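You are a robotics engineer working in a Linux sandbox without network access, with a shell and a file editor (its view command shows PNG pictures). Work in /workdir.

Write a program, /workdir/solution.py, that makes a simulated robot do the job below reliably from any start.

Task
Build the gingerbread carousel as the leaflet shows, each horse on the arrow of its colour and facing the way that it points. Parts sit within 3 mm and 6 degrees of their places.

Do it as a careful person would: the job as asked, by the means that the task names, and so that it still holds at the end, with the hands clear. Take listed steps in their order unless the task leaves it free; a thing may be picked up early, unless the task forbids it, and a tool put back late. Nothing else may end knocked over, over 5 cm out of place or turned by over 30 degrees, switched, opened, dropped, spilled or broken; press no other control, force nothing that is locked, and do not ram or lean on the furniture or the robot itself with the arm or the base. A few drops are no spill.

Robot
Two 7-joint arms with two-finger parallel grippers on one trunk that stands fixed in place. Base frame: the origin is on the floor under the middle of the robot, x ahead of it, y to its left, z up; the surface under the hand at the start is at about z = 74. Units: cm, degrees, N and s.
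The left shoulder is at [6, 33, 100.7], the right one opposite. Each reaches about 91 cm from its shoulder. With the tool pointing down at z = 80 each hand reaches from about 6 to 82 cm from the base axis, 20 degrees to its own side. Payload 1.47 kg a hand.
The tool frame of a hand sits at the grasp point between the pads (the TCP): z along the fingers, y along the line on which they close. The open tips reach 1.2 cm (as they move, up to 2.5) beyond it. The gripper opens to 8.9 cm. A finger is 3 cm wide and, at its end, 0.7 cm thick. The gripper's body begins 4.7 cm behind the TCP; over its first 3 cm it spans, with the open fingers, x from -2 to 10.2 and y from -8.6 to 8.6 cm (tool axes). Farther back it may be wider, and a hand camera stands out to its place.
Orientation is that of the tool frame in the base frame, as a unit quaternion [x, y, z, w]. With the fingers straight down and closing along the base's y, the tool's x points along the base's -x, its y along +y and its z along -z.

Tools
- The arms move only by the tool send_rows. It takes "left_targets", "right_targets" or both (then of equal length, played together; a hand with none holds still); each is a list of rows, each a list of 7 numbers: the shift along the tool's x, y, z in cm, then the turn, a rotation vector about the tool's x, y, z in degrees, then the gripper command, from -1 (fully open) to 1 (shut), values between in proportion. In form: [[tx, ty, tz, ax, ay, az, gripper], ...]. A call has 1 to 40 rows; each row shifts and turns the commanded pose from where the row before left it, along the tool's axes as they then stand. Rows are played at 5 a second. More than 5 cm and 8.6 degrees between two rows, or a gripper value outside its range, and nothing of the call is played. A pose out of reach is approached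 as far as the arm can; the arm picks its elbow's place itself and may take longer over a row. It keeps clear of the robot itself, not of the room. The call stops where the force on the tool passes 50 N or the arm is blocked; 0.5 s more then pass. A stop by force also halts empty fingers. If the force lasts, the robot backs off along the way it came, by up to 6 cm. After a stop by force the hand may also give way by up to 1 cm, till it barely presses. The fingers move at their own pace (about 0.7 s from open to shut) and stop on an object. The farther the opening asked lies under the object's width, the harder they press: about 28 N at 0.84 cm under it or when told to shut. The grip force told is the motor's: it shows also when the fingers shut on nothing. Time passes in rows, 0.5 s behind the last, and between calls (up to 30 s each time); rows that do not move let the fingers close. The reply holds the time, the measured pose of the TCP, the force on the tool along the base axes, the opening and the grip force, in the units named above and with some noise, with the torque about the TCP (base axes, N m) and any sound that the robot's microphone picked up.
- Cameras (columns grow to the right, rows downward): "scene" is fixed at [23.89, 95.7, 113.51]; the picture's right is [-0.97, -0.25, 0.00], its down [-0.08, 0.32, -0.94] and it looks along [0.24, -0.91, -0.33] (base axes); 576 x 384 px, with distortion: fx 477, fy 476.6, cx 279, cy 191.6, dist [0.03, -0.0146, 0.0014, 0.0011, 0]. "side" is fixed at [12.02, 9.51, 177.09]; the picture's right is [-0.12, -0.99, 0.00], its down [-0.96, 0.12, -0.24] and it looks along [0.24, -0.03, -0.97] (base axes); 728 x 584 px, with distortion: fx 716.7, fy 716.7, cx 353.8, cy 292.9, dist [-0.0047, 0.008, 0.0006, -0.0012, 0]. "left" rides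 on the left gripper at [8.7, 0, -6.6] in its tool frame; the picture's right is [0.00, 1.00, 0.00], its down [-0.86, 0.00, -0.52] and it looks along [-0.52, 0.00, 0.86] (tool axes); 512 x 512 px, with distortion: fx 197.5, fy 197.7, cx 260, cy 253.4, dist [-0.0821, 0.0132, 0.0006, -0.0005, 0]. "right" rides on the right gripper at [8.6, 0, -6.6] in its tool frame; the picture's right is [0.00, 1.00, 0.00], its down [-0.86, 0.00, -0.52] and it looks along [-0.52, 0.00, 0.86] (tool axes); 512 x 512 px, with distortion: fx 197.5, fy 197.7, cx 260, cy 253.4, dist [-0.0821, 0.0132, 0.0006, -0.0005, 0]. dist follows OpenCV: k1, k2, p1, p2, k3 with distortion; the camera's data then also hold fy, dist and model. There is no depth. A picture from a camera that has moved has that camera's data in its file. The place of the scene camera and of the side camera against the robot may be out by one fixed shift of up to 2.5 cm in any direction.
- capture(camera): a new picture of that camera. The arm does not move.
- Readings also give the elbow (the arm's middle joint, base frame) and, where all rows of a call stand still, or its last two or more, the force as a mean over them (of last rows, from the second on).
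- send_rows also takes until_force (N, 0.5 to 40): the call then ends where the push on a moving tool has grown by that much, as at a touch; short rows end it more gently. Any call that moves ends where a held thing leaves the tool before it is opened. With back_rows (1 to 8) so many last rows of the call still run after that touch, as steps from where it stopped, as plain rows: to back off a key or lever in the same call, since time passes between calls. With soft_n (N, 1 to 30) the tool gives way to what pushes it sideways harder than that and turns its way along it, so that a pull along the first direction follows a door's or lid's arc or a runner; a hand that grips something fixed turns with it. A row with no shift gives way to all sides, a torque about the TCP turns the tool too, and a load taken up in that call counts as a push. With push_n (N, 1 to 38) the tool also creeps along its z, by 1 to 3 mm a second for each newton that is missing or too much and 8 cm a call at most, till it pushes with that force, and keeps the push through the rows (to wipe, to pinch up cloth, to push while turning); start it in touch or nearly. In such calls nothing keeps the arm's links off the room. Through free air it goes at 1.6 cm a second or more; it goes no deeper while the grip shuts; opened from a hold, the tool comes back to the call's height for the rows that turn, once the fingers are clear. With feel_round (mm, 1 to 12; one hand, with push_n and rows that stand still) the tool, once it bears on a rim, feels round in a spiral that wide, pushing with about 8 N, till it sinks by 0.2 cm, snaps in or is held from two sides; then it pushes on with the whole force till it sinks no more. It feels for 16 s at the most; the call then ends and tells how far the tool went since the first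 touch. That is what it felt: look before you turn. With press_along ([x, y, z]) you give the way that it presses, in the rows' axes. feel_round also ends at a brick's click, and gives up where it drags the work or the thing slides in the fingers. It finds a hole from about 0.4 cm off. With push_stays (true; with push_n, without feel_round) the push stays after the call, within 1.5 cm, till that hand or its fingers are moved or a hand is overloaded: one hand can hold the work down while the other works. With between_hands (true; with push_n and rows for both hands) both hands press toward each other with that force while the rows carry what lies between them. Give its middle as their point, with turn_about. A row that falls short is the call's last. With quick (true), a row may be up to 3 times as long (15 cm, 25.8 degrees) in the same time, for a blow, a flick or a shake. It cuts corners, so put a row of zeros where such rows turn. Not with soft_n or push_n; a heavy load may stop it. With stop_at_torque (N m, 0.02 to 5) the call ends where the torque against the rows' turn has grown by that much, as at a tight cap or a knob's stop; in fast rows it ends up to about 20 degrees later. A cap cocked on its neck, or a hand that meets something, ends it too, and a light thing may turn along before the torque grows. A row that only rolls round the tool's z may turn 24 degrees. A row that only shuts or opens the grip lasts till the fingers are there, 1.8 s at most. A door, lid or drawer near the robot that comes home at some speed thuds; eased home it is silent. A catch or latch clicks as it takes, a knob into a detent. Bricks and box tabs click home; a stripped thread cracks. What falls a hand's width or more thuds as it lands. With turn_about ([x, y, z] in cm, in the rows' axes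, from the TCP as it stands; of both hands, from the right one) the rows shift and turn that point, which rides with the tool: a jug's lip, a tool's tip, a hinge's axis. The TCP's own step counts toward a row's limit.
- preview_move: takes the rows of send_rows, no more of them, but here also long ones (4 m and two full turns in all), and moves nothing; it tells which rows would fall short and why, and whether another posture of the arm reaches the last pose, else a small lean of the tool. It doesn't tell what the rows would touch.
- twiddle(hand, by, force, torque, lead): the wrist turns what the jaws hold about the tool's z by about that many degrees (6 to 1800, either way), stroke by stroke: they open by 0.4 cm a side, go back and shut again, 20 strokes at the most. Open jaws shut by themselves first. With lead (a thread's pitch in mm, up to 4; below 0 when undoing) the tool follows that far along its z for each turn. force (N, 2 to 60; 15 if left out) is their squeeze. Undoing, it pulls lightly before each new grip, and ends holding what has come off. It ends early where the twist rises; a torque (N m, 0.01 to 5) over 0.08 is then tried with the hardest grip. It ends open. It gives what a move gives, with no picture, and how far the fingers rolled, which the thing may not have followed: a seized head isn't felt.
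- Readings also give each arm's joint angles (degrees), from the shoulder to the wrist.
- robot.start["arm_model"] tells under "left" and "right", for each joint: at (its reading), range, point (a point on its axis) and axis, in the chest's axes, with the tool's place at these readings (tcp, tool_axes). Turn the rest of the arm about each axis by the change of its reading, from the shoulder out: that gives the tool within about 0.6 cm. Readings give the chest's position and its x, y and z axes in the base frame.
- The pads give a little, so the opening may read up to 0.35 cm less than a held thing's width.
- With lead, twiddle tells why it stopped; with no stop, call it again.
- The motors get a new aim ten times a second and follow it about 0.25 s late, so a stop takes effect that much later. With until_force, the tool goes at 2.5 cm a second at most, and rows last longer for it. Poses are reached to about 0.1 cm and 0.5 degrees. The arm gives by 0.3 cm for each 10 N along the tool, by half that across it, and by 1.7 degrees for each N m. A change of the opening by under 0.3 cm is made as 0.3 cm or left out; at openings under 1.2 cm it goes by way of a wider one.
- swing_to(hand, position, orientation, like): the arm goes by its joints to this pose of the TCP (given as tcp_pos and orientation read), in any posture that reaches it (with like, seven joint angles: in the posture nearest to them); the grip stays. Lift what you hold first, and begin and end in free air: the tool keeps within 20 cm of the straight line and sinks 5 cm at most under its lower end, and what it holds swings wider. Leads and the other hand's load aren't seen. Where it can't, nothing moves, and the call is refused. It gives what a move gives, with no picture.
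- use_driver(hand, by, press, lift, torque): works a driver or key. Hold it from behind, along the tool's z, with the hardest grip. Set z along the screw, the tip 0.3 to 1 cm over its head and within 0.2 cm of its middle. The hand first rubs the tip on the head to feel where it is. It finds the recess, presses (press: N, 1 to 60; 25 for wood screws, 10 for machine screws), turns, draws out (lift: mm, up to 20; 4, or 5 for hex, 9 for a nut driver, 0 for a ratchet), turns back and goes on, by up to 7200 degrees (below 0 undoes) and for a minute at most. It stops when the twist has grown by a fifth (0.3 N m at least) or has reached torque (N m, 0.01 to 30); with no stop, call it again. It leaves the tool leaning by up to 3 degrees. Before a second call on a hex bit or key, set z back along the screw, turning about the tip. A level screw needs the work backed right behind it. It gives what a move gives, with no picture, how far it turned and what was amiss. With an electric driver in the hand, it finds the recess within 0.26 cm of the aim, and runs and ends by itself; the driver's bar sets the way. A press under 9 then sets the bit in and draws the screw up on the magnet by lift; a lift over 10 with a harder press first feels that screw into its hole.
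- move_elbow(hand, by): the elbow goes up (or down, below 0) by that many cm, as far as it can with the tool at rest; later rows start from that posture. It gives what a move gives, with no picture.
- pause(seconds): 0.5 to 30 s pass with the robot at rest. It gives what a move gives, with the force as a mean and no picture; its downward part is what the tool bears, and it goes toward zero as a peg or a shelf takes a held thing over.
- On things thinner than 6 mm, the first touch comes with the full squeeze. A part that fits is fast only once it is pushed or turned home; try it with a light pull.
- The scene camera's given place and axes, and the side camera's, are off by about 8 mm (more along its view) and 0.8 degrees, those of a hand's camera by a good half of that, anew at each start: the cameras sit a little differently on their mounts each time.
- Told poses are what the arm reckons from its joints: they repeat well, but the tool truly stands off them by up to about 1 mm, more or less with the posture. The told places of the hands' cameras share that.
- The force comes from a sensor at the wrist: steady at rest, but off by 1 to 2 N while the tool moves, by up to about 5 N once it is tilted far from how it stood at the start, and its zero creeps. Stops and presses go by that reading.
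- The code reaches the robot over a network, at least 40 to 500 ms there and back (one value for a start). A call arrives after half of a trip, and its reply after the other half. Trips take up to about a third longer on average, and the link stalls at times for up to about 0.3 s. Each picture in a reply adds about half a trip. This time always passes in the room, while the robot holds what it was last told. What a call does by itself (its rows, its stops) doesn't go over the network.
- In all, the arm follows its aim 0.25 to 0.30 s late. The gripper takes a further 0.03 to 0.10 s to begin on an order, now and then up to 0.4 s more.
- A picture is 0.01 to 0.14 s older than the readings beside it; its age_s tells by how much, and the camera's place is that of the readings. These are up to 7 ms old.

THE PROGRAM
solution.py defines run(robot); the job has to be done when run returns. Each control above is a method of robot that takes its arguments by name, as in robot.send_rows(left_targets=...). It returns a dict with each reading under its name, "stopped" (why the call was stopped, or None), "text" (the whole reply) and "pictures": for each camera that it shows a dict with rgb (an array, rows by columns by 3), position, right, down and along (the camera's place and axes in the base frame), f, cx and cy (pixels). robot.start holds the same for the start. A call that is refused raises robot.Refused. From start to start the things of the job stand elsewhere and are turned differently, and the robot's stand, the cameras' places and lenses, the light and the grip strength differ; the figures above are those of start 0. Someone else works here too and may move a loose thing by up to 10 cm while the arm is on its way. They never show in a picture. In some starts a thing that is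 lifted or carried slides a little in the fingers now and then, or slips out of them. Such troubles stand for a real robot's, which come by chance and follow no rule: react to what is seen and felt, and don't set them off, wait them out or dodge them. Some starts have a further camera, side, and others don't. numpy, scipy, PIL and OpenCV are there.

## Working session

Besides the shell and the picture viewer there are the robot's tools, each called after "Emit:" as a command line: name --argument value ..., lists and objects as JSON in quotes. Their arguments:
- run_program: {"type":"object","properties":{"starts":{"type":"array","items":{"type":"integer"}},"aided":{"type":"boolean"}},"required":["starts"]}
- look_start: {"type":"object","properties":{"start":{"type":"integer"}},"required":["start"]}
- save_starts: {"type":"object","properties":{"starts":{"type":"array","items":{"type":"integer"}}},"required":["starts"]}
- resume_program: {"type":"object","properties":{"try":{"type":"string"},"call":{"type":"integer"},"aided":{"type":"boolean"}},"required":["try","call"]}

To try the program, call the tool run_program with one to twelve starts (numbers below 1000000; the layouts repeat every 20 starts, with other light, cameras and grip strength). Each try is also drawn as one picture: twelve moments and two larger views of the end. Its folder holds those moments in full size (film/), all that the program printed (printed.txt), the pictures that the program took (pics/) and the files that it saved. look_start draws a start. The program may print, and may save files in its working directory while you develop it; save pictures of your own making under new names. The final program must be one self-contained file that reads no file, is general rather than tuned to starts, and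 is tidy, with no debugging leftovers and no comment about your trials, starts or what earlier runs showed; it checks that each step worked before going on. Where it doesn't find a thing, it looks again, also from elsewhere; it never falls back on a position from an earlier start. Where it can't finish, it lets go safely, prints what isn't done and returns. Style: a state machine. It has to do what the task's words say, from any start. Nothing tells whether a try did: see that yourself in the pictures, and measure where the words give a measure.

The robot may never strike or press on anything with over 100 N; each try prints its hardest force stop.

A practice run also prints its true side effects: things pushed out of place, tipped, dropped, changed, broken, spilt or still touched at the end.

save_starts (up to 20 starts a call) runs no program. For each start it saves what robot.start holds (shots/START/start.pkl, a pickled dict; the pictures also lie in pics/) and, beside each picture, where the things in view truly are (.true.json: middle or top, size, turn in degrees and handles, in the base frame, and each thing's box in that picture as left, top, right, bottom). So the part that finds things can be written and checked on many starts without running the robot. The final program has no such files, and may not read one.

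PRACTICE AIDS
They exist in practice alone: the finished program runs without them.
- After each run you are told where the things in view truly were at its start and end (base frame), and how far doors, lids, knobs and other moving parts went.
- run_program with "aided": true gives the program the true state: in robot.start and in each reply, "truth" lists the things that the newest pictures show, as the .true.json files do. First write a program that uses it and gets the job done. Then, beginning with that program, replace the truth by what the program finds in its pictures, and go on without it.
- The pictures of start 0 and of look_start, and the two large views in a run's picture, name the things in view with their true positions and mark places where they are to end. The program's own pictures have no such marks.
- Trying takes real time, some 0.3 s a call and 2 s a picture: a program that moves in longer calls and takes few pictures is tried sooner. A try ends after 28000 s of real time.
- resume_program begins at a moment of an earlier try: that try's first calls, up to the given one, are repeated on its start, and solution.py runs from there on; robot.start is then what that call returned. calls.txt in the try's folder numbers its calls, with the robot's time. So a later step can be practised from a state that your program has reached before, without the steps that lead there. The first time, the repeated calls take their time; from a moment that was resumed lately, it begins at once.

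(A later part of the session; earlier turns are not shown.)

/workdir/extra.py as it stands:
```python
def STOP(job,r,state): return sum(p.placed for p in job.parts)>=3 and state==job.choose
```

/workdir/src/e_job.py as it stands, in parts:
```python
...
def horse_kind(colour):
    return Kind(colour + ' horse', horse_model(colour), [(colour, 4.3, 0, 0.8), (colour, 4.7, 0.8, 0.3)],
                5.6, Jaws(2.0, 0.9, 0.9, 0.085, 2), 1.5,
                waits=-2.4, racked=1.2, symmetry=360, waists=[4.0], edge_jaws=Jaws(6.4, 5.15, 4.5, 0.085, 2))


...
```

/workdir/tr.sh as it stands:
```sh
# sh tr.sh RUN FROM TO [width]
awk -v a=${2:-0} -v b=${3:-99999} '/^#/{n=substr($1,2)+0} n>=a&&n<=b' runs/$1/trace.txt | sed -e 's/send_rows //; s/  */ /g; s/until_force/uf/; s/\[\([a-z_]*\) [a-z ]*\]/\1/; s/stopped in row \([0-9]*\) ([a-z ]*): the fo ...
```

```bash
cd /workdir; sh tr.sh 035_start55 148 192 150 | grep -v "sup 0.[0-4]" | head -60
```

```text
#149 t312.2 pick_up left 5 [41.79, 9.42, 95.92] e(0.01 -0.03 0.08) F[0.0, -0.4, 0.1] o2.04 g0.2 
#150 t315.5 pick_up swing_to left 0 [42.87, 8.79, 95.79] e(1.09 -0.66 -0.05) F[-0.4, -0.6, 0.8] o2.04 g0.1 
#151 t318.1 pick_up left 10 [42.92, 8.79, 82.44] e(0.02 -0.00 -0.02) F[-0.6, -0.7, 0.7] o6.36 g0.1 
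#152 t320.3 pick_up left 8 {'uf': 3} [42.89, 8.79, 81.08] e(-0.01 -0.00 -0.01) F[-0.7, -0.7, 0.8] o6.36 g0.1 
#153 t321.3 pick_up left 1 [42.9, 8.79, 81.11] e(-0.00 -0.00 0.02) F[-0.7, -0.7, 1.6] o5.16 g0.3 
#154 t322.5 pick_up left 2 [42.91, 8.8, 81.12] e(0.01 0.01 0.03) F[-0.6, -0.8, 1.0] o5.09 g0.0 
#155 t323.9 pick_up left 2 [42.91, 8.8, 81.13] e(0.01 0.01 0.04) F[-0.5, -0.9, 1.2] o4.99 g0.1 
#156 t325.2 pick_up left 2 [42.93, 8.76, 81.11] e(0.03 -0.03 0.02) F[-0.9, -1.8, 2.4] o4.92 g0.9 
#157 t326.6 pick_up left 2 [42.89, 8.78, 81.11] e(-0.01 -0.01 0.02) F[-1.3, -1.3, 2.1] o4.92 g0.1 
#158 t327.8 pick_up left 2 [42.95, 8.79, 81.15] e(0.05 -0.00 0.06) F[-0.6, -1.0, 2.8] o4.87 g1.3 
#159 t329.2 pick_up left 2 [42.97, 8.77, 81.12] e(0.07 -0.02 0.03) F[-0.2, -1.1, 2.5] o4.87 g1.9 
#160 t335.2 pick_up left 2 [42.96, 8.77, 81.12] e(0.06 -0.02 0.03) F[-0.2, -1.4, 2.5] o4.87 g1.2 
#161 t341.2 pick_up left 2 [42.95, 8.79, 81.13] e(0.05 -0.00 0.04) F[-0.5, -1.0, 2.2] o4.87 g0.2 
#162 t342.4 pick_up left 2 [42.95, 8.79, 81.14] e(0.05 -0.00 0.05) F[-0.5, -0.8, 1.7] o4.87 g1.6 
#163 t344.4 pick_up left 7 [42.89, 8.82, 84.02] e(-0.01 0.03 -0.07) F[-0.7, -0.8, 0.8] o4.87 g1.3 
 fit horse sup 0.78 n 169 [ 0.021 0.007 -0.039 -0.106 0.89 -1.157 -0. ] rel [-3.286 -2.157 3.287] yaw -134.3 tilt 89.1
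== pick_up pink horse -> set_down n 164 cpu 0.3 
#165 t346.9 set_down left 8 [42.89, 8.78, 96.65] e(-0.01 -0.01 -0.00) F[-0.6, -0.8, 0.9] o4.87 g1.3 
#166 t350.0 set_down swing_to left 0 [47.13, 31.01, 96.6] e(4.23 22.22 -0.05) F[0.8, -0.2, -0.9] o4.87 g1.9 
#167 t352.6 set_down left 10 [47.19, 30.97, 82.43] e(0.04 -0.04 -0.02) F[0.9, -0.5, -1.1] o4.87 g1.3 
 fit horse sup 0.81 n 170 [-0.04 -0.007 -0.243 -0.104 -1.105 0.173 -0.013] rel [ 5.507 14.936 0.036] yaw -150.9 tilt 1.0
 fit horse sup 0.79 n 168 [-0.03 -0.008 -0.058 -0.103 -1.106 0.219 -0.015] rel [ 5.506 14.939 0.051] yaw -151.0 tilt 1.0
 fit horse sup 0.83 n 168 [-0.027 -0.005 -0.01 -0.105 -0.082 0.166 -0.009] rel [ 5.511 14.926 0.004] yaw -150.9 tilt 1.0
#169 t354.7 set_down left 4 [47.01, 30.78, 80.47] e(0.02 -0.07 0.01) F[0.9, -0.4, -1.1] o4.87 g1.3 
#170 t357.6 set_down left 11 {'uf': 2.5} [47.0, 30.79, 79.55] e(0.01 -0.06 0.09) F[0.9, -0.6, -1.1] o4.87 g1.2 STOP11 
#171 t358.6 set_down left 1 [47.03, 30.81, 79.62] e(0.03 0.02 0.07) F[0.9, -0.4, -0.9] o6.43 g0.2 
#172 t360.4 set_down left 6 [47.02, 30.79, 85.51] e(0.02 0.00 0.07) F[0.8, -0.4, -0.8] o6.43 g0.1 
== set_down pink horse -> choose n 172 cpu 0.7 mid [48.111 28.789 78.492] axis [0. 0. 1.] y [ 0.502 -0.865 0. ]
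== choose pink horse -> approach n 172 cpu 0.0 pink horse left 30 91 lean 0
#173 t362.0 approach left 5 [46.98, 30.79, 95.96] e(-0.02 0.00 0.12) F[0.9, -0.5, -0.9] o6.43 g0.0 
#174 t366.0 approach swing_to left 0 [42.18, 25.28, 95.82] e(-4.82 -5.51 -0.02) F[0.0, -0.4, 0.3] o6.43 g0.0 
 fit horse sup 0.81 n 67 [ 0.113 0.018 0.001 0. 0. -0.298 0.005] rel [ 5.234 14.728 -2.999] yaw -151.4 tilt 0.0
#176 t368.9 approach left 9 [48.06, 28.71, 84.89] e(-0.01 0.01 -0.04) F[0.1, -0.3, 0.3] o1.97 g0.0 
 fit horse sup 0.89 n 120 [-0.002 0.021 0.001 0. 0. -0.069 0.017] rel [ 5.246 14.711 -2.998] yaw -151.4 tilt 0.0
 fit horse sup 0.87 n 186 [-0.007 0.017 0.009 0. 0. -0.142 0.015] rel [ 5.249 14.717 -2.989] yaw -151.5 tilt 0.0
== approach pink horse -> take n 177 cpu 0.9 
#178 t374.3 take left 21 {'uf': 3} [48.07, 28.69, 80.9] e(-0.01 0.00 -0.04) F[0.0, -0.3, 0.4] o1.97 g0.1 
#179 t375.3 take left 1 [48.08, 28.69, 80.91] e(-0.00 0.00 -0.03) F[0.1, -0.3, 0.3] o0.91 g0.0 
#180 t376.7 take left 2 [48.08, 28.69, 80.91] e(-0.00 0.00 -0.03) F[0.1, -0.2, 0.2] o0.89 g0.7 
#181 t378.1 take left 2 [48.08, 28.69, 80.91] e(-0.00 0.00 -0.03) F[0.1, -0.3, 0.3] o0.89 g3.3 
== take pink horse -> carry n 181 cpu 0.0 grasp [0.022 0.004 5.566] tilt 0.2
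#182 t382.5 carry left 19 [36.75, 13.77, 90.69] e(0.00 0.07 -0.04) F[0.2, -0.2, 0.1] o0.89 g2.9 
#183 t385.1 carry left 10 {'uf': 3} [36.7, 13.72, 86.38] e(-0.05 0.02 -0.02) F[0.1, -0.3, 0.0] o0.89 g3.6 
== carry pink horse -> line_up n 183 cpu 0.0 
 fit horse sup 0.76 n 90 [-0.075 -0.014 -0.002 -0.076 -0.2 -0.176 -0.003] rel [-6.486 0.063 2.485] yaw -90.2 tilt 2.0
 fit horse sup 0.75 n 90 [-0.077 -0.013 -0.007 -0.086 2.657 -0.213 -0.003] rel [-6.484 0.059 2.49 ] yaw -90.2 tilt 1.9
 fit horse sup 0.66 n 92 [-0.046 -0.012 -0.014 -0.097 0.663 -0.282 -0.001] rel [-6.482 0.022 2.495] yaw -90.1 tilt 0.9
 fit base sup 0.97 n 647 [-0.045 0.051 0.061 0.062 -0.111 -0.01 -0.01 ] rel [-0.045 0.051 0.061] yaw -0.0 tilt 0.1
== line_up pink horse -> enter n 184 cpu 0.7 grasp [ 0.026 -0. 5.551] tilt 0.9
#185 t387.9 enter left 7 {'uf': 2.5} [36.72, 13.83, 84.42] e(-0.00 -0.01 -0.01) m(-0.02 0.08 0.49) F[0.0, -0.2, 0.1] o0.89 g3.3 
#186 t389.1 enter left 3 {'uf': 2.5} [36.69, 13.85, 84.21] e(-0.01 0.01 -0.04) m(-0.01 0.01 0.28) F[0.0, -0.4, 0.1] o0.89 g2.7 
#187 t392.5 enter left 14 {'uf': 2.5} [36.7, 13.84, 83.36] e(-0.00 -0.00 -0.01) m(0.00 0.00 -0.57) F[0.0, -0.4, 0.2] o0.89 g3.4 
 fit horse sup 0.68 n 87 [ 0.017 0.027 -0.012 -0.116 2.745 0.373 -0.005] rel [-6.36 0.144 -0.512] yaw -90.5 tilt 1.8
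 fit horse sup 0.70 n 86 [-0.021 0.03 -0.024 -0.174 7.146 0.262 -0.012] rel [-6.353 0.122 -0.497] yaw -90.4 tilt 1.2
 fit horse sup 0.72 n 84 [-0.014 0.029 0.007 -0.173 0.503 0.353 -0.008] rel [-6.354 0.027 -0.531] yaw -90.5 tilt 0.6
== enter pink horse -> sink n 188 cpu 1.4 miss [ 0.043 0.027 -0.58 ] grasp [0.05 0.042 5.558] tilt 1.4
#189 t396.8 sink left 11 {'uf': 2.5} [36.71, 13.83, 82.36] e(0.01 -0.01 -0.04) m(0.05 0.02 -1.58) F[0.3, -0.5, 0.2] o0.89 g3.3 
== sink pink horse -> release n 189 cpu 0.0 miss [ 0.053 0.017 -1.58 ]
#190 t397.8 release left 1 [36.71, 13.83, 82.36] e(0.01 -0.01 -0.04) F[0.2, -0.2, 0.3] o2.04 g0.1 
#191 t399.4 release left 5 [36.71, 13.8, 86.74] e(0.01 -0.04 -0.05) F[0.2, -0.4, 0.2] o2.04 g0.1 
```

```bash
cd /workdir; sed -i 's/edge_jaws=Jaws(6.4, 5.15, 4.5/edge_jaws=Jaws(6.4, 5.05, 4.5/' src/e_job.py; rm extra.py; sh mk.sh
```

```text
(no output)
```

Emit:
run_program --starts '[66,67,68,69,70,71,72,73,74,75,76,77]'

```text
start 66: the program ran to its end; ended at 982 s after 452 calls; force stops 0; side effects: none; picture: runs/036_start66/film.png
truly, at the start (base frame, cm): gingerbread base middle [48.5, 7.9, 76.9], turned -90.0 degrees; pink gingerbread horse middle [51.5, -25.3, 79.0], turned -180.0 degrees; blue gingerbread horse middle [51.5, -9.7, 79.0], turned 0.0 degrees; green gingerbread horse middle [51.5, -30.5, 79.0], turned 0.0 degrees; yellow gingerbread horse middle [51.5, -14.9, 79.0], turned -180.0 degrees; purple gingerbread horse middle [51.5, -20.1, 79.0], turned 0.0 degrees; wafer column middle [34.0, 24.4, 80.8], turned -90.0 degrees; candy stick middle [37.0, -13.7, 82.6], turned -90.0 degrees; gumdrop middle [31.8, 18.3, 76.5], turned -90.0 degrees; candy stick middle [37.0, -18.3, 82.6],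 turned -90.0 degrees; gumdrop middle [31.8, 13.1, 76.5], turned -90.0 degrees; candy stick middle [37.0, -22.9, 82.6], turned -90.0 degrees; gumdrop middle [31.8, 7.9, 76.5], turned -90.0 degrees; candy stick middle [37.0, -27.5, 82.6], turned -90.0 degrees; gumdrop middle [31.8, 2.7, 76.5], turned -90.0 degrees; candy stick middle [37.0, -32.1, 82.6], turned -90.0 degrees
truly, at the end (base frame, cm): gingerbread base middle [48.5, 7.9, 76.9], turned -90.0 degrees; pink gingerbread horse middle [42.1, 7.9, 79.8], turned -90.0 degrees; blue gingerbread horse middle [46.5, 1.8, 79.8], turned -17.0 degrees; green gingerbread horse middle [53.7, 4.2, 79.8], turned 54.0 degrees; yellow gingerbread horse middle [53.7, 11.7, 79.8], turned 126.0 degrees; purple gingerbread horse middle [46.5, 14.0, 79.8], turned -162.0 degrees; wafer column middle [48.5, 7.9, 82.2], turned -106.0 degrees; candy stick middle [50.9, 15.3, 82.6], turned -45.0 degrees; gumdrop middle [42.2, 3.3, 88.3], turned -153.0 degrees; candy stick middle [42.2, 12.5, 82.6], turned -90.0 degrees; gumdrop middle [50.9, 15.3, 88.3], turned 1.0 degrees; candy stick middle [56.3, 7.9, 82.6], turned -90.0 degrees; gumdrop middle [56.4, 7.9, 88.3], turned 60.0 degrees; candy stick middle [42.2, 3.3, 82.6], turned -90.0 degrees; gumdrop middle [42.1, 12.4, 88.3], turned -47.0 degrees; candy stick middle [50.9, 0.5, 82.6], turned -60.0 degrees
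real 1797 s

start 67: the program ran to its end; ended at 986 s after 456 calls; force stops 0; side effects: none; picture: runs/036_start67/film.png
truly, at the start (base frame, cm): gingerbread base middle [48.1, 4.8, 76.9], turned -89.0 degrees; pink gingerbread horse middle [51.7, -28.4, 79.0], turned -179.0 degrees; blue gingerbread horse middle [51.4, -12.8, 79.0], turned 1.0 degrees; green gingerbread horse middle [51.8, -33.6, 79.0], turned 1.0 degrees; yellow gingerbread horse middle [51.5, -18.0, 79.0], turned -179.0 degrees; purple gingerbread horse middle [51.6, -23.2, 79.0], turned 1.0 degrees; wafer column middle [33.4, 21.0, 80.8], turned -89.0 degrees; candy stick middle [37.0, -17.0, 82.6], turned -89.0 degrees; gumdrop middle [31.3, 14.9, 76.5], turned -89.0 degrees; candy stick middle [37.1, -21.6, 82.6], turned -89.0 degrees; gumdrop middle [31.4, 9.7, 76.5], turned -89.0 degrees; candy stick middle [37.2, -26.2, 82.6], turned -89.0 degrees; gumdrop middle [31.5, 4.5, 76.5], turned -89.0 degrees; candy stick middle [37.2, -30.8, 82.6], turned -89.0 degrees; gumdrop middle [31.5, -0.7, 76.5], turned -89.0 degrees; candy stick middle [37.3, -35.4, 82.6], turned -89.0 degrees
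truly, at the end (base frame, cm): gingerbread base middle [48.1, 4.8, 76.9], turned -89.0 degrees; pink gingerbread horse middle [41.7, 4.7, 79.8], turned -89.0 degrees; blue gingerbread horse middle [46.3, -1.3, 79.8], turned -17.0 degrees; green gingerbread horse middle [53.4, 1.1, 79.8], turned 55.0 degrees; yellow gingerbread horse middle [53.3, 8.6, 79.8], turned 127.0 degrees; purple gingerbread horse middle [46.1, 10.8, 79.8], turned -160.0 degrees; wafer column middle [48.2, 4.8, 82.2], turned -88.0 degrees; candy stick middle [50.4, 12.3, 82.6], turned -59.0 degrees; gumdrop middle [41.9, 0.1, 88.3], turned -61.0 degrees; candy stick middle [41.8, 9.3, 82.6], turned -89.0 degrees; gumdrop middle [50.5, 12.3, 88.3], turned -11.0 degrees; candy stick middle [55.9, 4.9, 82.6], turned -104.0 degrees; gumdrop middle [55.9, 4.9, 88.3], turned 61.0 degrees; candy stick middle [41.9, 0.1, 82.6], turned -90.0 degrees; gumdrop middle [41.7, 9.2, 88.3], turned -46.0 degrees; candy stick middle [50.7, -2.6, 82.6], turned -60.0 degrees
real 1798 s

start 68: the program ran to its end; ended at 1063 s after 436 calls; force stops 0; side effects: none; picture: runs/036_start68/film.png
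truly, at the start (base frame, cm): gingerbread base middle [43.4, 2.8, 76.9], turned -91.0 degrees; pink gingerbread horse middle [46.0, -30.5, 79.0], turned 179.0 degrees; blue gingerbread horse middle [46.1, -14.9, 79.0], turned -1.0 degrees; green gingerbread horse middle [45.9, -35.7, 79.0], turned -1.0 degrees; yellow gingerbread horse middle [46.1, -20.1, 79.0], turned 179.0 degrees; purple gingerbread horse middle [46.0, -25.3, 79.0], turned -1.0 degrees; wafer column middle [29.1, 19.5, 80.8], turned -91.0 degrees; candy stick middle [31.6, -18.7, 82.6], turned -91.0 degrees; gumdrop middle [26.8, 13.4, 76.5], turned -91.0 degrees; candy stick middle [31.5, -23.3, 82.6], turned -91.0 degrees; gumdrop middle [26.7, 8.2, 76.5], turned -91.0 degrees; candy stick middle [31.5, -27.9, 82.6], turned -91.0 degrees; gumdrop middle [26.7, 3.0, 76.5], turned -91.0 degrees; candy stick middle [31.4, -32.5, 82.6], turned -91.0 degrees; gumdrop middle [26.6, -2.2, 76.5], turned -91.0 degrees; candy stick middle [31.4, -37.1, 82.6], turned -91.0 degrees
truly, at the end (base frame, cm): gingerbread base middle [43.4, 2.8, 76.9], turned -91.0 degrees; pink gingerbread horse middle [37.0, 2.9, 79.8], turned -90.0 degrees; blue gingerbread horse middle [41.3, -3.3, 79.8], turned -18.0 degrees; green gingerbread horse middle [48.5, -1.0, 79.8], turned 54.0 degrees; yellow gingerbread horse middle [48.6, 6.5, 79.8], turned 126.0 degrees; purple gingerbread horse middle [41.5, 8.9, 79.8], turned -162.0 degrees; wafer column middle [43.4, 2.8, 82.2], turned -106.0 degrees; candy stick middle [45.9, 10.2, 82.6], turned -61.0 degrees; gumdrop middle [37.0, -1.8, 88.3], turned -63.0 degrees; candy stick middle [37.1, 7.4, 82.6], turned -76.0 degrees; gumdrop middle [45.9, 10.1, 88.3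], turned -31.0 degrees; candy stick middle [51.2, 2.7, 82.6], turned -90.0 degrees; gumdrop middle [51.3, 2.6, 88.3], turned 59.0 degrees; candy stick middle [37.0, -1.7, 82.6], turned -91.0 degrees; gumdrop middle [37.0, 7.4, 88.3], turned -74.0 degrees; candy stick middle [45.7, -4.7, 82.6], turned -45.0 degrees
real 1899 s

start 69: the program ran to its end; ended at 1217 s after 538 calls; force stops 0; side effects: none; picture: runs/036_start69/film.png
truly, at the start (base frame, cm): gingerbread base middle [41.8, 1.8, 76.9], turned -90.0 degrees; pink gingerbread horse middle [44.9, -31.4, 79.0], turned -180.0 degrees; blue gingerbread horse middle [44.9, -15.8, 79.0], turned 0.0 degrees; green gingerbread horse middle [44.9, -36.6, 79.0], turned 0.0 degrees; yellow gingerbread horse middle [44.9, -21.0, 79.0], turned -180.0 degrees; purple gingerbread horse middle [44.9, -26.2, 79.0], turned 0.0 degrees; wafer column middle [27.3, 18.2, 80.8], turned -90.0 degrees; candy stick middle [30.4, -19.8, 82.6], turned -90.0 degrees; gumdrop middle [25.1, 12.1, 76.5], turned -90.0 degrees; candy stick middle [30.4, -24.4, 82.6], turned -90.0 degrees; gumdrop middle [25.1, 6.9, 76.5], turned -90.0 degrees; candy stick middle [30.4, -29.0, 82.6], turned -90.0 degrees; gumdrop middle [25.1, 1.7, 76.5], turned -90.0 degrees; candy stick middle [30.4, -33.6, 82.6], turned -90.0 degrees; gumdrop middle [25.2, -3.5, 76.5], turned -90.0 degrees; candy stick middle [30.4, -38.2, 82.6], turned -90.0 degrees
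truly, at the end (base frame, cm): gingerbread base middle [41.8, 1.8, 76.9], turned -90.0 degrees; pink gingerbread horse middle [35.5, 1.8, 79.8], turned -90.0 degrees; blue gingerbread horse middle [39.9, -4.3, 79.8], turned -17.0 degrees; green gingerbread horse middle [47.0, -2.0, 79.8], turned 54.0 degrees; yellow gingerbread horse middle [47.0, 5.6, 79.8], turned 126.0 degrees; purple gingerbread horse middle [39.9, 7.9, 79.8], turned -162.0 degrees; wafer column middle [41.9, 1.8, 82.2], turned -104.0 degrees; candy stick middle [44.2, 9.2, 82.6], turned -53.0 degrees; gumdrop middle [35.5, -2.8, 88.3], turned -62.0 degrees; candy stick middle [35.5, 6.3, 82.6], turned -75.0 degrees; gumdrop middle [44.2, 9.3, 88.3], turned -13.0 degrees; candy stick middle [49.7, 1.8, 82.6], turned -69.0 degrees; gumdrop middle [49.7, 1.8, 88.3], turned 60.0 degrees; candy stick middle [35.6, -2.8, 82.6], turned 0.0 degrees; gumdrop middle [35.5, 6.4, 88.3], turned -63.0 degrees; candy stick middle [44.3, -5.6, 82.6], turned -45.0 degrees
The stick has left the fingers.
real 2274 s

start 70: the program ran to its end; ended at 925 s after 447 calls; force stops 0; side effects: none; picture: runs/036_start70/film.png
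truly, at the start (base frame, cm): gingerbread base middle [47.3, 4.0, 76.9], turned -90.0 degrees; pink gingerbread horse middle [50.6, -29.2, 79.0], turned -180.0 degrees; blue gingerbread horse middle [50.4, -13.6, 79.0], turned 0.0 degrees; green gingerbread horse middle [50.6, -34.4, 79.0], turned 0.0 degrees; yellow gingerbread horse middle [50.5, -18.8, 79.0], turned -180.0 degrees; purple gingerbread horse middle [50.5, -24.0, 79.0], turned 0.0 degrees; wafer column middle [32.7, 20.4, 80.8], turned -90.0 degrees; candy stick middle [36.0, -17.7, 82.6], turned -90.0 degrees; gumdrop middle [30.5, 14.3, 76.5], turned -90.0 degrees; candy stick middle [36.0, -22.3, 82.6], turned -90.0 degrees; gumdrop middle [30.6, 9.1, 76.5], turned -90.0 degrees; candy stick middle [36.0, -26.9, 82.6], turned -90.0 degrees; gumdrop middle [30.6, 3.9, 76.5], turned -90.0 degrees; candy stick middle [36.1, -31.5, 82.6], turned -90.0 degrees; gumdrop middle [30.6, -1.3, 76.5], turned -90.0 degrees; candy stick middle [36.1, -36.1, 82.6], turned -90.0 degrees
truly, at the end (base frame, cm): gingerbread base middle [47.3, 4.0, 76.9], turned -90.0 degrees; pink gingerbread horse middle [40.9, 4.0, 79.8], turned -89.0 degrees; blue gingerbread horse middle [45.4, -2.1, 79.8], turned -18.0 degrees; green gingerbread horse middle [52.5, 0.3, 79.8], turned 53.0 degrees; yellow gingerbread horse middle [52.4, 7.8, 79.8], turned 127.0 degrees; purple gingerbread horse middle [45.2, 10.0, 79.8], turned -162.0 degrees; wafer column middle [47.3, 4.0, 82.2], turned -89.0 degrees; candy stick middle [49.7, 11.4, 82.6], turned -59.0 degrees; gumdrop middle [49.8, -3.4, 88.3], turned -62.0 degrees; candy stick middle [41.0, 8.5, 82.6], turned -90.0 degrees; gumdrop middle [49.6, 11.5, 88.3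], turned -13.0 degrees; candy stick middle [55.1, 4.1, 82.6], turned -105.0 degrees; gumdrop middle [55.1, 4.1, 88.3], turned 60.0 degrees; candy stick middle [41.0, -0.6, 82.6], turned -90.0 degrees; gumdrop middle [41.0, 8.5, 88.3], turned -47.0 degrees; candy stick middle [49.7, -3.4, 82.6], turned -59.0 degrees
real 1696 s

start 71: the program ran to its end; ended at 976 s after 469 calls; force stops 0; side effects: none; picture: runs/036_start71/film.png
truly, at the start (base frame, cm): gingerbread base middle [42.8, 14.6, 76.9], turned -90.0 degrees; pink gingerbread horse middle [45.6, -18.6, 79.0], turned 180.0 degrees; blue gingerbread horse middle [45.7, -3.0, 79.0], turned 0.0 degrees; green gingerbread horse middle [45.5, -23.8, 79.0], turned 0.0 degrees; yellow gingerbread horse middle [45.6, -8.2, 79.0], turned 180.0 degrees; purple gingerbread horse middle [45.6, -13.4, 79.0], turned 0.0 degrees; wafer column middle [28.4, 31.2, 80.8], turned -90.0 degrees; candy stick middle [31.2, -6.9, 82.6], turned -90.0 degrees; gumdrop middle [26.2, 25.1, 76.5], turned -90.0 degrees; candy stick middle [31.1, -11.5, 82.6], turned -90.0 degrees; gumdrop middle [26.1, 19.9, 76.5], turned -90.0 degrees; candy stick middle [31.1, -16.1, 82.6], turned -90.0 degrees; gumdrop middle [26.1, 14.7, 76.5], turned -90.0 degrees; candy stick middle [31.1, -20.7, 82.6], turned -90.0 degrees; gumdrop middle [26.1, 9.5, 76.5], turned -90.0 degrees; candy stick middle [31.0, -25.3, 82.6], turned -90.0 degrees
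truly, at the end (base frame, cm): gingerbread base middle [42.8, 14.6, 76.9], turned -90.0 degrees; pink gingerbread horse middle [36.4, 14.6, 79.8], turned -90.0 degrees; blue gingerbread horse middle [40.8, 8.5, 79.8], turned -18.0 degrees; green gingerbread horse middle [47.9, 10.8, 79.8], turned 54.0 degrees; yellow gingerbread horse middle [48.0, 18.3, 79.8], turned 125.0 degrees; purple gingerbread horse middle [40.9, 20.7, 79.8], turned -163.0 degrees; wafer column middle [42.8, 14.7, 82.2], turned -120.0 degrees; candy stick middle [45.3, 22.0, 82.6], turned -46.0 degrees; gumdrop middle [45.2, 7.3, 88.3], turned -137.0 degrees; candy stick middle [36.5, 19.2, 82.6], turned -61.0 degrees; gumdrop middle [36.6, 19.2, 88.3], turned -31.0 degrees; candy stick middle [50.6, 14.5, 82.6], turned -61.0 degrees; gumdrop middle [50.7, 14.5, 88.3], turned 60.0 degrees; candy stick middle [36.5, 10.0, 82.6], turned -76.0 degrees; gumdrop middle [45.3, 22.0, 88.3], turned -33.0 degrees; candy stick middle [45.2, 7.2, 82.6], turned -60.0 degrees
real 1880 s

start 72: the program ran to its end; ended at 908 s after 441 calls; force stops 0; side effects: none; picture: runs/036_start72/film.png
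truly, at the start (base frame, cm): gingerbread base middle [43.4, 8.0, 76.9], turned -90.0 degrees; pink gingerbread horse middle [46.5, -25.2, 79.0], turned -180.0 degrees; blue gingerbread horse middle [46.5, -9.6, 79.0], turned 0.0 degrees; green gingerbread horse middle [46.5, -30.4, 79.0], turned 0.0 degrees; yellow gingerbread horse middle [46.5, -14.8, 79.0], turned -180.0 degrees; purple gingerbread horse middle [46.5, -20.0, 79.0], turned 0.0 degrees; wafer column middle [28.9, 24.4, 80.8], turned -90.0 degrees; candy stick middle [32.0, -13.7, 82.6], turned -90.0 degrees; gumdrop middle [26.7, 18.3, 76.5], turned -90.0 degrees; candy stick middle [32.0, -18.3, 82.6], turned -90.0 degrees; gumdrop middle [26.7, 13.1, 76.5], turned -90.0 degrees; candy stick middle [32.0, -22.9, 82.6], turned -90.0 degrees; gumdrop middle [26.7, 7.9, 76.5], turned -90.0 degrees; candy stick middle [32.0, -27.5, 82.6], turned -90.0 degrees; gumdrop middle [26.7, 2.7, 76.5], turned -90.0 degrees; candy stick middle [32.0, -32.1, 82.6], turned -90.0 degrees
truly, at the end (base frame, cm): gingerbread base middle [43.4, 8.0, 76.9], turned -90.0 degrees; pink gingerbread horse middle [37.0, 8.0, 79.8], turned -90.0 degrees; blue gingerbread horse middle [41.5, 1.9, 79.8], turned -18.0 degrees; green gingerbread horse middle [48.6, 4.3, 79.8], turned 54.0 degrees; yellow gingerbread horse middle [48.6, 11.8, 79.8], turned 127.0 degrees; purple gingerbread horse middle [41.5, 14.1, 79.8], turned -162.0 degrees; wafer column middle [43.4, 7.9, 82.2], turned -106.0 degrees; candy stick middle [45.8, 15.4, 82.6], turned -59.0 degrees; gumdrop middle [37.1, 3.3, 88.3], turned -62.0 degrees; candy stick middle [37.1, 12.6, 82.6], turned -60.0 degrees; gumdrop middle [45.8, 15.4, 88.3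], turned -13.0 degrees; candy stick middle [51.2, 8.0, 82.6], turned -90.0 degrees; gumdrop middle [51.3, 8.0, 88.3], turned 60.0 degrees; candy stick middle [37.1, 3.3, 82.6], turned -90.0 degrees; gumdrop middle [37.1, 12.5, 88.3], turned -46.0 degrees; candy stick middle [45.8, 0.5, 82.6], turned -44.0 degrees
real 1717 s

start 73: the program ran to its end; ended at 884 s after 455 calls; force stops 0; side effects: none; picture: runs/036_start73/film.png
truly, at the start (base frame, cm): gingerbread base middle [43.1, 11.7, 76.9], turned -90.0 degrees; pink gingerbread horse middle [46.4, -21.5, 79.0], turned -180.0 degrees; blue gingerbread horse middle [46.3, -5.9, 79.0], turned 0.0 degrees; green gingerbread horse middle [46.4, -26.7, 79.0], turned 0.0 degrees; yellow gingerbread horse middle [46.3, -11.1, 79.0], turned -180.0 degrees; purple gingerbread horse middle [46.3, -16.3, 79.0], turned 0.0 degrees; wafer column middle [28.5, 28.1, 80.8], turned -90.0 degrees; candy stick middle [31.8, -10.0, 82.6], turned -90.0 degrees; gumdrop middle [26.4, 22.0, 76.5], turned -90.0 degrees; candy stick middle [31.8, -14.6, 82.6], turned -90.0 degrees; gumdrop middle [26.4, 16.8, 76.5], turned -90.0 degrees; candy stick middle [31.9, -19.2, 82.6], turned -90.0 degrees; gumdrop middle [26.4, 11.6, 76.5], turned -90.0 degrees; candy stick middle [31.9, -23.8, 82.6], turned -90.0 degrees; gumdrop middle [26.5, 6.4, 76.5], turned -90.0 degrees; candy stick middle [31.9, -28.4, 82.6], turned -90.0 degrees
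truly, at the end (base frame, cm): gingerbread base middle [43.1, 11.7, 76.9], turned -90.0 degrees; pink gingerbread horse middle [36.7, 11.7, 79.8], turned -89.0 degrees; blue gingerbread horse middle [41.2, 5.6, 79.8], turned -18.0 degrees; green gingerbread horse middle [48.3, 8.0, 79.8], turned 54.0 degrees; yellow gingerbread horse middle [48.3, 15.5, 79.8], turned 127.0 degrees; purple gingerbread horse middle [41.1, 17.8, 79.8], turned -161.0 degrees; wafer column middle [43.2, 11.7, 82.2], turned -105.0 degrees; candy stick middle [45.5, 19.1, 82.6], turned -37.0 degrees; gumdrop middle [45.5, 4.3, 88.3], turned -117.0 degrees; candy stick middle [36.8, 16.2, 82.6], turned -44.0 degrees; gumdrop middle [45.6, 19.1, 88.3], turned 4.0 degrees; candy stick middle [51.0, 11.8, 82.6], turned -59.0 degrees; gumdrop middle [51.0, 11.8, 88.3], turned -73.0 degrees; candy stick middle [36.8, 7.1, 82.6], turned -75.0 degrees; gumdrop middle [36.7, 16.2, 88.3], turned -46.0 degrees; candy stick middle [45.6, 4.3, 82.6], turned -60.0 degrees
real 1697 s

start 74: the program ran to its end; ended at 1025 s after 450 calls; force stops 0; side effects: none; picture: runs/036_start74/film.png
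truly, at the start (base frame, cm): gingerbread base middle [42.8, 7.7, 76.9], turned -90.0 degrees; pink gingerbread horse middle [45.6, -25.5, 79.0], turned 180.0 degrees; blue gingerbread horse middle [45.7, -9.9, 79.0], turned 0.0 degrees; green gingerbread horse middle [45.6, -30.7, 79.0], turned 0.0 degrees; yellow gingerbread horse middle [45.7, -15.1, 79.0], turned 180.0 degrees; purple gingerbread horse middle [45.7, -20.3, 79.0], turned 0.0 degrees; wafer column middle [28.3, 24.3, 80.8], turned -90.0 degrees; candy stick middle [31.2, -13.8, 82.6], turned -90.0 degrees; gumdrop middle [26.1, 18.2, 76.5], turned -90.0 degrees; candy stick middle [31.2, -18.4, 82.6], turned -90.0 degrees; gumdrop middle [26.1, 13.0, 76.5], turned -90.0 degrees; candy stick middle [31.2, -23.0, 82.6], turned -90.0 degrees; gumdrop middle [26.1, 7.8, 76.5], turned -90.0 degrees; candy stick middle [31.1, -27.6, 82.6], turned -90.0 degrees; gumdrop middle [26.1, 2.6, 76.5], turned -90.0 degrees; candy stick middle [31.1, -32.2, 82.6], turned -90.0 degrees
truly, at the end (base frame, cm): gingerbread base middle [42.8, 7.7, 76.9], turned -90.0 degrees; pink gingerbread horse middle [36.4, 7.8, 79.8], turned -90.0 degrees; blue gingerbread horse middle [40.7, 1.7, 79.8], turned -18.0 degrees; green gingerbread horse middle [47.9, 4.0, 79.8], turned 55.0 degrees; yellow gingerbread horse middle [47.9, 11.5, 79.8], turned 126.0 degrees; purple gingerbread horse middle [40.9, 13.8, 79.8], turned -163.0 degrees; wafer column middle [42.8, 7.8, 82.2], turned -105.0 degrees; candy stick middle [45.2, 15.1, 82.6], turned -60.0 degrees; gumdrop middle [36.5, 3.1, 88.3], turned -62.0 degrees; candy stick middle [36.5, 12.3, 82.6], turned -60.0 degrees; gumdrop middle [45.2, 15.1, 88.3],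 turned -14.0 degrees; candy stick middle [50.6, 7.7, 82.6], turned -90.0 degrees; gumdrop middle [50.7, 7.7, 88.3], turned 60.0 degrees; candy stick middle [36.5, 3.2, 82.6], turned -90.0 degrees; gumdrop middle [36.5, 12.3, 88.3], turned -46.0 degrees; candy stick middle [45.2, 0.3, 82.6], turned -45.0 degrees
real 1887 s

start 75: the program ran to its end; ended at 883 s after 449 calls; force stops 0; side effects: none; picture: runs/036_start75/film.png
truly, at the start (base frame, cm): gingerbread base middle [43.1, 13.9, 76.9], turned -89.0 degrees; pink gingerbread horse middle [46.7, -19.2, 79.0], turned -179.0 degrees; blue gingerbread horse middle [46.4, -3.6, 79.0], turned 1.0 degrees; green gingerbread horse middle [46.8, -24.4, 79.0], turned 1.0 degrees; yellow gingerbread horse middle [46.5, -8.8, 79.0], turned -179.0 degrees; purple gingerbread horse middle [46.6, -14.0, 79.0], turned 1.0 degrees; wafer column middle [28.3, 30.1, 80.8], turned -89.0 degrees; candy stick middle [32.0, -7.9, 82.6], turned -89.0 degrees; gumdrop middle [26.2, 24.0, 76.5], turned -89.0 degrees; candy stick middle [32.1, -12.5, 82.6], turned -89.0 degrees; gumdrop middle [26.3, 18.8, 76.5], turned -89.0 degrees; candy stick middle [32.2, -17.1, 82.6], turned -89.0 degrees; gumdrop middle [26.4, 13.6, 76.5], turned -89.0 degrees; candy stick middle [32.3, -21.7, 82.6], turned -89.0 degrees; gumdrop middle [26.5, 8.4, 76.5], turned -89.0 degrees; candy stick middle [32.4, -26.3, 82.6], turned -89.0 degrees
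truly, at the end (base frame, cm): gingerbread base middle [43.1, 13.9, 76.9], turned -89.0 degrees; pink gingerbread horse middle [36.7, 13.8, 79.8], turned -89.0 degrees; blue gingerbread horse middle [41.3, 7.8, 79.8], turned -16.0 degrees; green gingerbread horse middle [48.4, 10.3, 79.8], turned 55.0 degrees; yellow gingerbread horse middle [48.2, 17.7, 79.8], turned 127.0 degrees; purple gingerbread horse middle [41.0, 19.9, 79.8], turned -160.0 degrees; wafer column middle [43.1, 13.9, 82.2], turned -105.0 degrees; candy stick middle [45.4, 21.4, 82.6], turned -44.0 degrees; gumdrop middle [36.9, 9.1, 88.3], turned -151.0 degrees; candy stick middle [36.7, 18.4, 82.6], turned -59.0 degrees; gumdrop middle [45.4, 21.4, 88.3], turned 127.0 degrees; candy stick middle [50.9, 14.1, 82.6], turned -59.0 degrees; gumdrop middle [51.0, 14.0, 88.3], turned 61.0 degrees; candy stick middle [36.9, 9.2, 82.6], turned -74.0 degrees; gumdrop middle [36.7, 18.4, 88.3], turned -47.0 degrees; candy stick middle [45.6, 6.5, 82.6], turned -59.0 degrees
real 1691 s

start 76: the program ran to its end; ended at 955 s after 439 calls; force stops 0; side effects: none; picture: runs/036_start76/film.png
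truly, at the start (base frame, cm): gingerbread base middle [42.7, 6.1, 76.9], turned -89.0 degrees; pink gingerbread horse middle [46.1, -27.1, 79.0], turned -179.0 degrees; blue gingerbread horse middle [45.9, -11.5, 79.0], turned 1.0 degrees; green gingerbread horse middle [46.2, -32.3, 79.0], turned 1.0 degrees; yellow gingerbread horse middle [46.0, -16.7, 79.0], turned -179.0 degrees; purple gingerbread horse middle [46.0, -21.9, 79.0], turned 1.0 degrees; wafer column middle [28.0, 22.4, 80.8], turned -89.0 degrees; candy stick middle [31.5, -15.6, 82.6], turned -89.0 degrees; gumdrop middle [25.9, 16.3, 76.5], turned -89.0 degrees; candy stick middle [31.5, -20.2, 82.6], turned -89.0 degrees; gumdrop middle [25.9, 11.1, 76.5], turned -89.0 degrees; candy stick middle [31.6, -24.8, 82.6], turned -89.0 degrees; gumdrop middle [26.0, 5.9, 76.5], turned -89.0 degrees; candy stick middle [31.6, -29.4, 82.6], turned -89.0 degrees; gumdrop middle [26.1, 0.7, 76.5], turned -89.0 degrees; candy stick middle [31.7, -34.0, 82.6], turned -89.0 degrees
truly, at the end (base frame, cm): gingerbread base middle [42.7, 6.1, 76.9], turned -89.0 degrees; pink gingerbread horse middle [36.3, 6.0, 79.8], turned -89.0 degrees; blue gingerbread horse middle [40.8, 0.0, 79.8], turned -17.0 degrees; green gingerbread horse middle [47.9, 2.4, 79.8], turned 54.0 degrees; yellow gingerbread horse middle [47.9, 9.9, 79.8], turned 126.0 degrees; purple gingerbread horse middle [40.6, 12.2, 79.8], turned -161.0 degrees; wafer column middle [42.7, 6.1, 82.2], turned -89.0 degrees; candy stick middle [45.0, 13.5, 82.6], turned -58.0 degrees; gumdrop middle [45.3, -1.3, 88.3], turned -62.0 degrees; candy stick middle [36.3, 10.6, 82.6], turned -75.0 degrees; gumdrop middle [36.3, 10.6, 88.3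], turned -13.0 degrees; candy stick middle [50.5, 6.2, 82.6], turned -90.0 degrees; gumdrop middle [50.5, 6.3, 88.3], turned 61.0 degrees; candy stick middle [36.4, 1.4, 82.6], turned -89.0 degrees; gumdrop middle [45.1, 13.5, 88.3], turned -48.0 degrees; candy stick middle [45.2, -1.3, 82.6], turned -44.0 degrees
real 1766 s

start 77: the program ran to its end; ended at 909 s after 461 calls; force stops 0; side effects: none; picture: runs/036_start77/film.png
truly, at the start (base frame, cm): gingerbread base middle [43.5, 3.7, 76.9], turned -90.0 degrees; pink gingerbread horse middle [46.7, -29.4, 79.0], turned -180.0 degrees; blue gingerbread horse middle [46.6, -13.8, 79.0], turned 0.0 degrees; green gingerbread horse middle [46.7, -34.6, 79.0], turned 0.0 degrees; yellow gingerbread horse middle [46.6, -19.0, 79.0], turned -180.0 degrees; purple gingerbread horse middle [46.6, -24.2, 79.0], turned 0.0 degrees; wafer column middle [28.9, 20.2, 80.8], turned -90.0 degrees; candy stick middle [32.1, -17.9, 82.6], turned -90.0 degrees; gumdrop middle [26.7, 14.0, 76.5], turned -90.0 degrees; candy stick middle [32.1, -22.5, 82.6], turned -90.0 degrees; gumdrop middle [26.7, 8.8, 76.5], turned -90.0 degrees; candy stick middle [32.2, -27.1, 82.6], turned -90.0 degrees; gumdrop middle [26.8, 3.6, 76.5], turned -90.0 degrees; candy stick middle [32.2, -31.7, 82.6], turned -90.0 degrees; gumdrop middle [26.8, -1.6, 76.5], turned -90.0 degrees; candy stick middle [32.2, -36.3, 82.6], turned -90.0 degrees
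truly, at the end (base frame, cm): gingerbread base middle [43.5, 3.7, 76.9], turned -90.0 degrees; pink gingerbread horse middle [37.1, 3.7, 79.8], turned -90.0 degrees; blue gingerbread horse middle [41.6, -2.4, 79.8], turned -18.0 degrees; green gingerbread horse middle [48.7, 0.0, 79.8], turned 54.0 degrees; yellow gingerbread horse middle [48.7, 7.5, 79.8], turned 126.0 degrees; purple gingerbread horse middle [41.5, 9.8, 79.8], turned -161.0 degrees; wafer column middle [43.5, 3.7, 82.2], turned -104.0 degrees; candy stick middle [45.9, 11.2, 82.6], turned -59.0 degrees; gumdrop middle [37.2, -0.9, 88.3], turned -62.0 degrees; candy stick middle [37.1, 8.3, 82.6], turned -75.0 degrees; gumdrop middle [45.9, 11.1, 88.3], turned -13.0 degrees; candy stick middle [51.3, 3.8, 82.6], turned -90.0 degrees; gumdrop middle [51.3, 3.8, 88.3], turned 60.0 degrees; candy stick middle [37.2, -0.9, 82.6], turned -90.0 degrees; gumdrop middle [37.1, 8.3, 88.3], turned -61.0 degrees; candy stick middle [46.0, -3.7, 82.6], turned -45.0 degrees
real 1696 s
```

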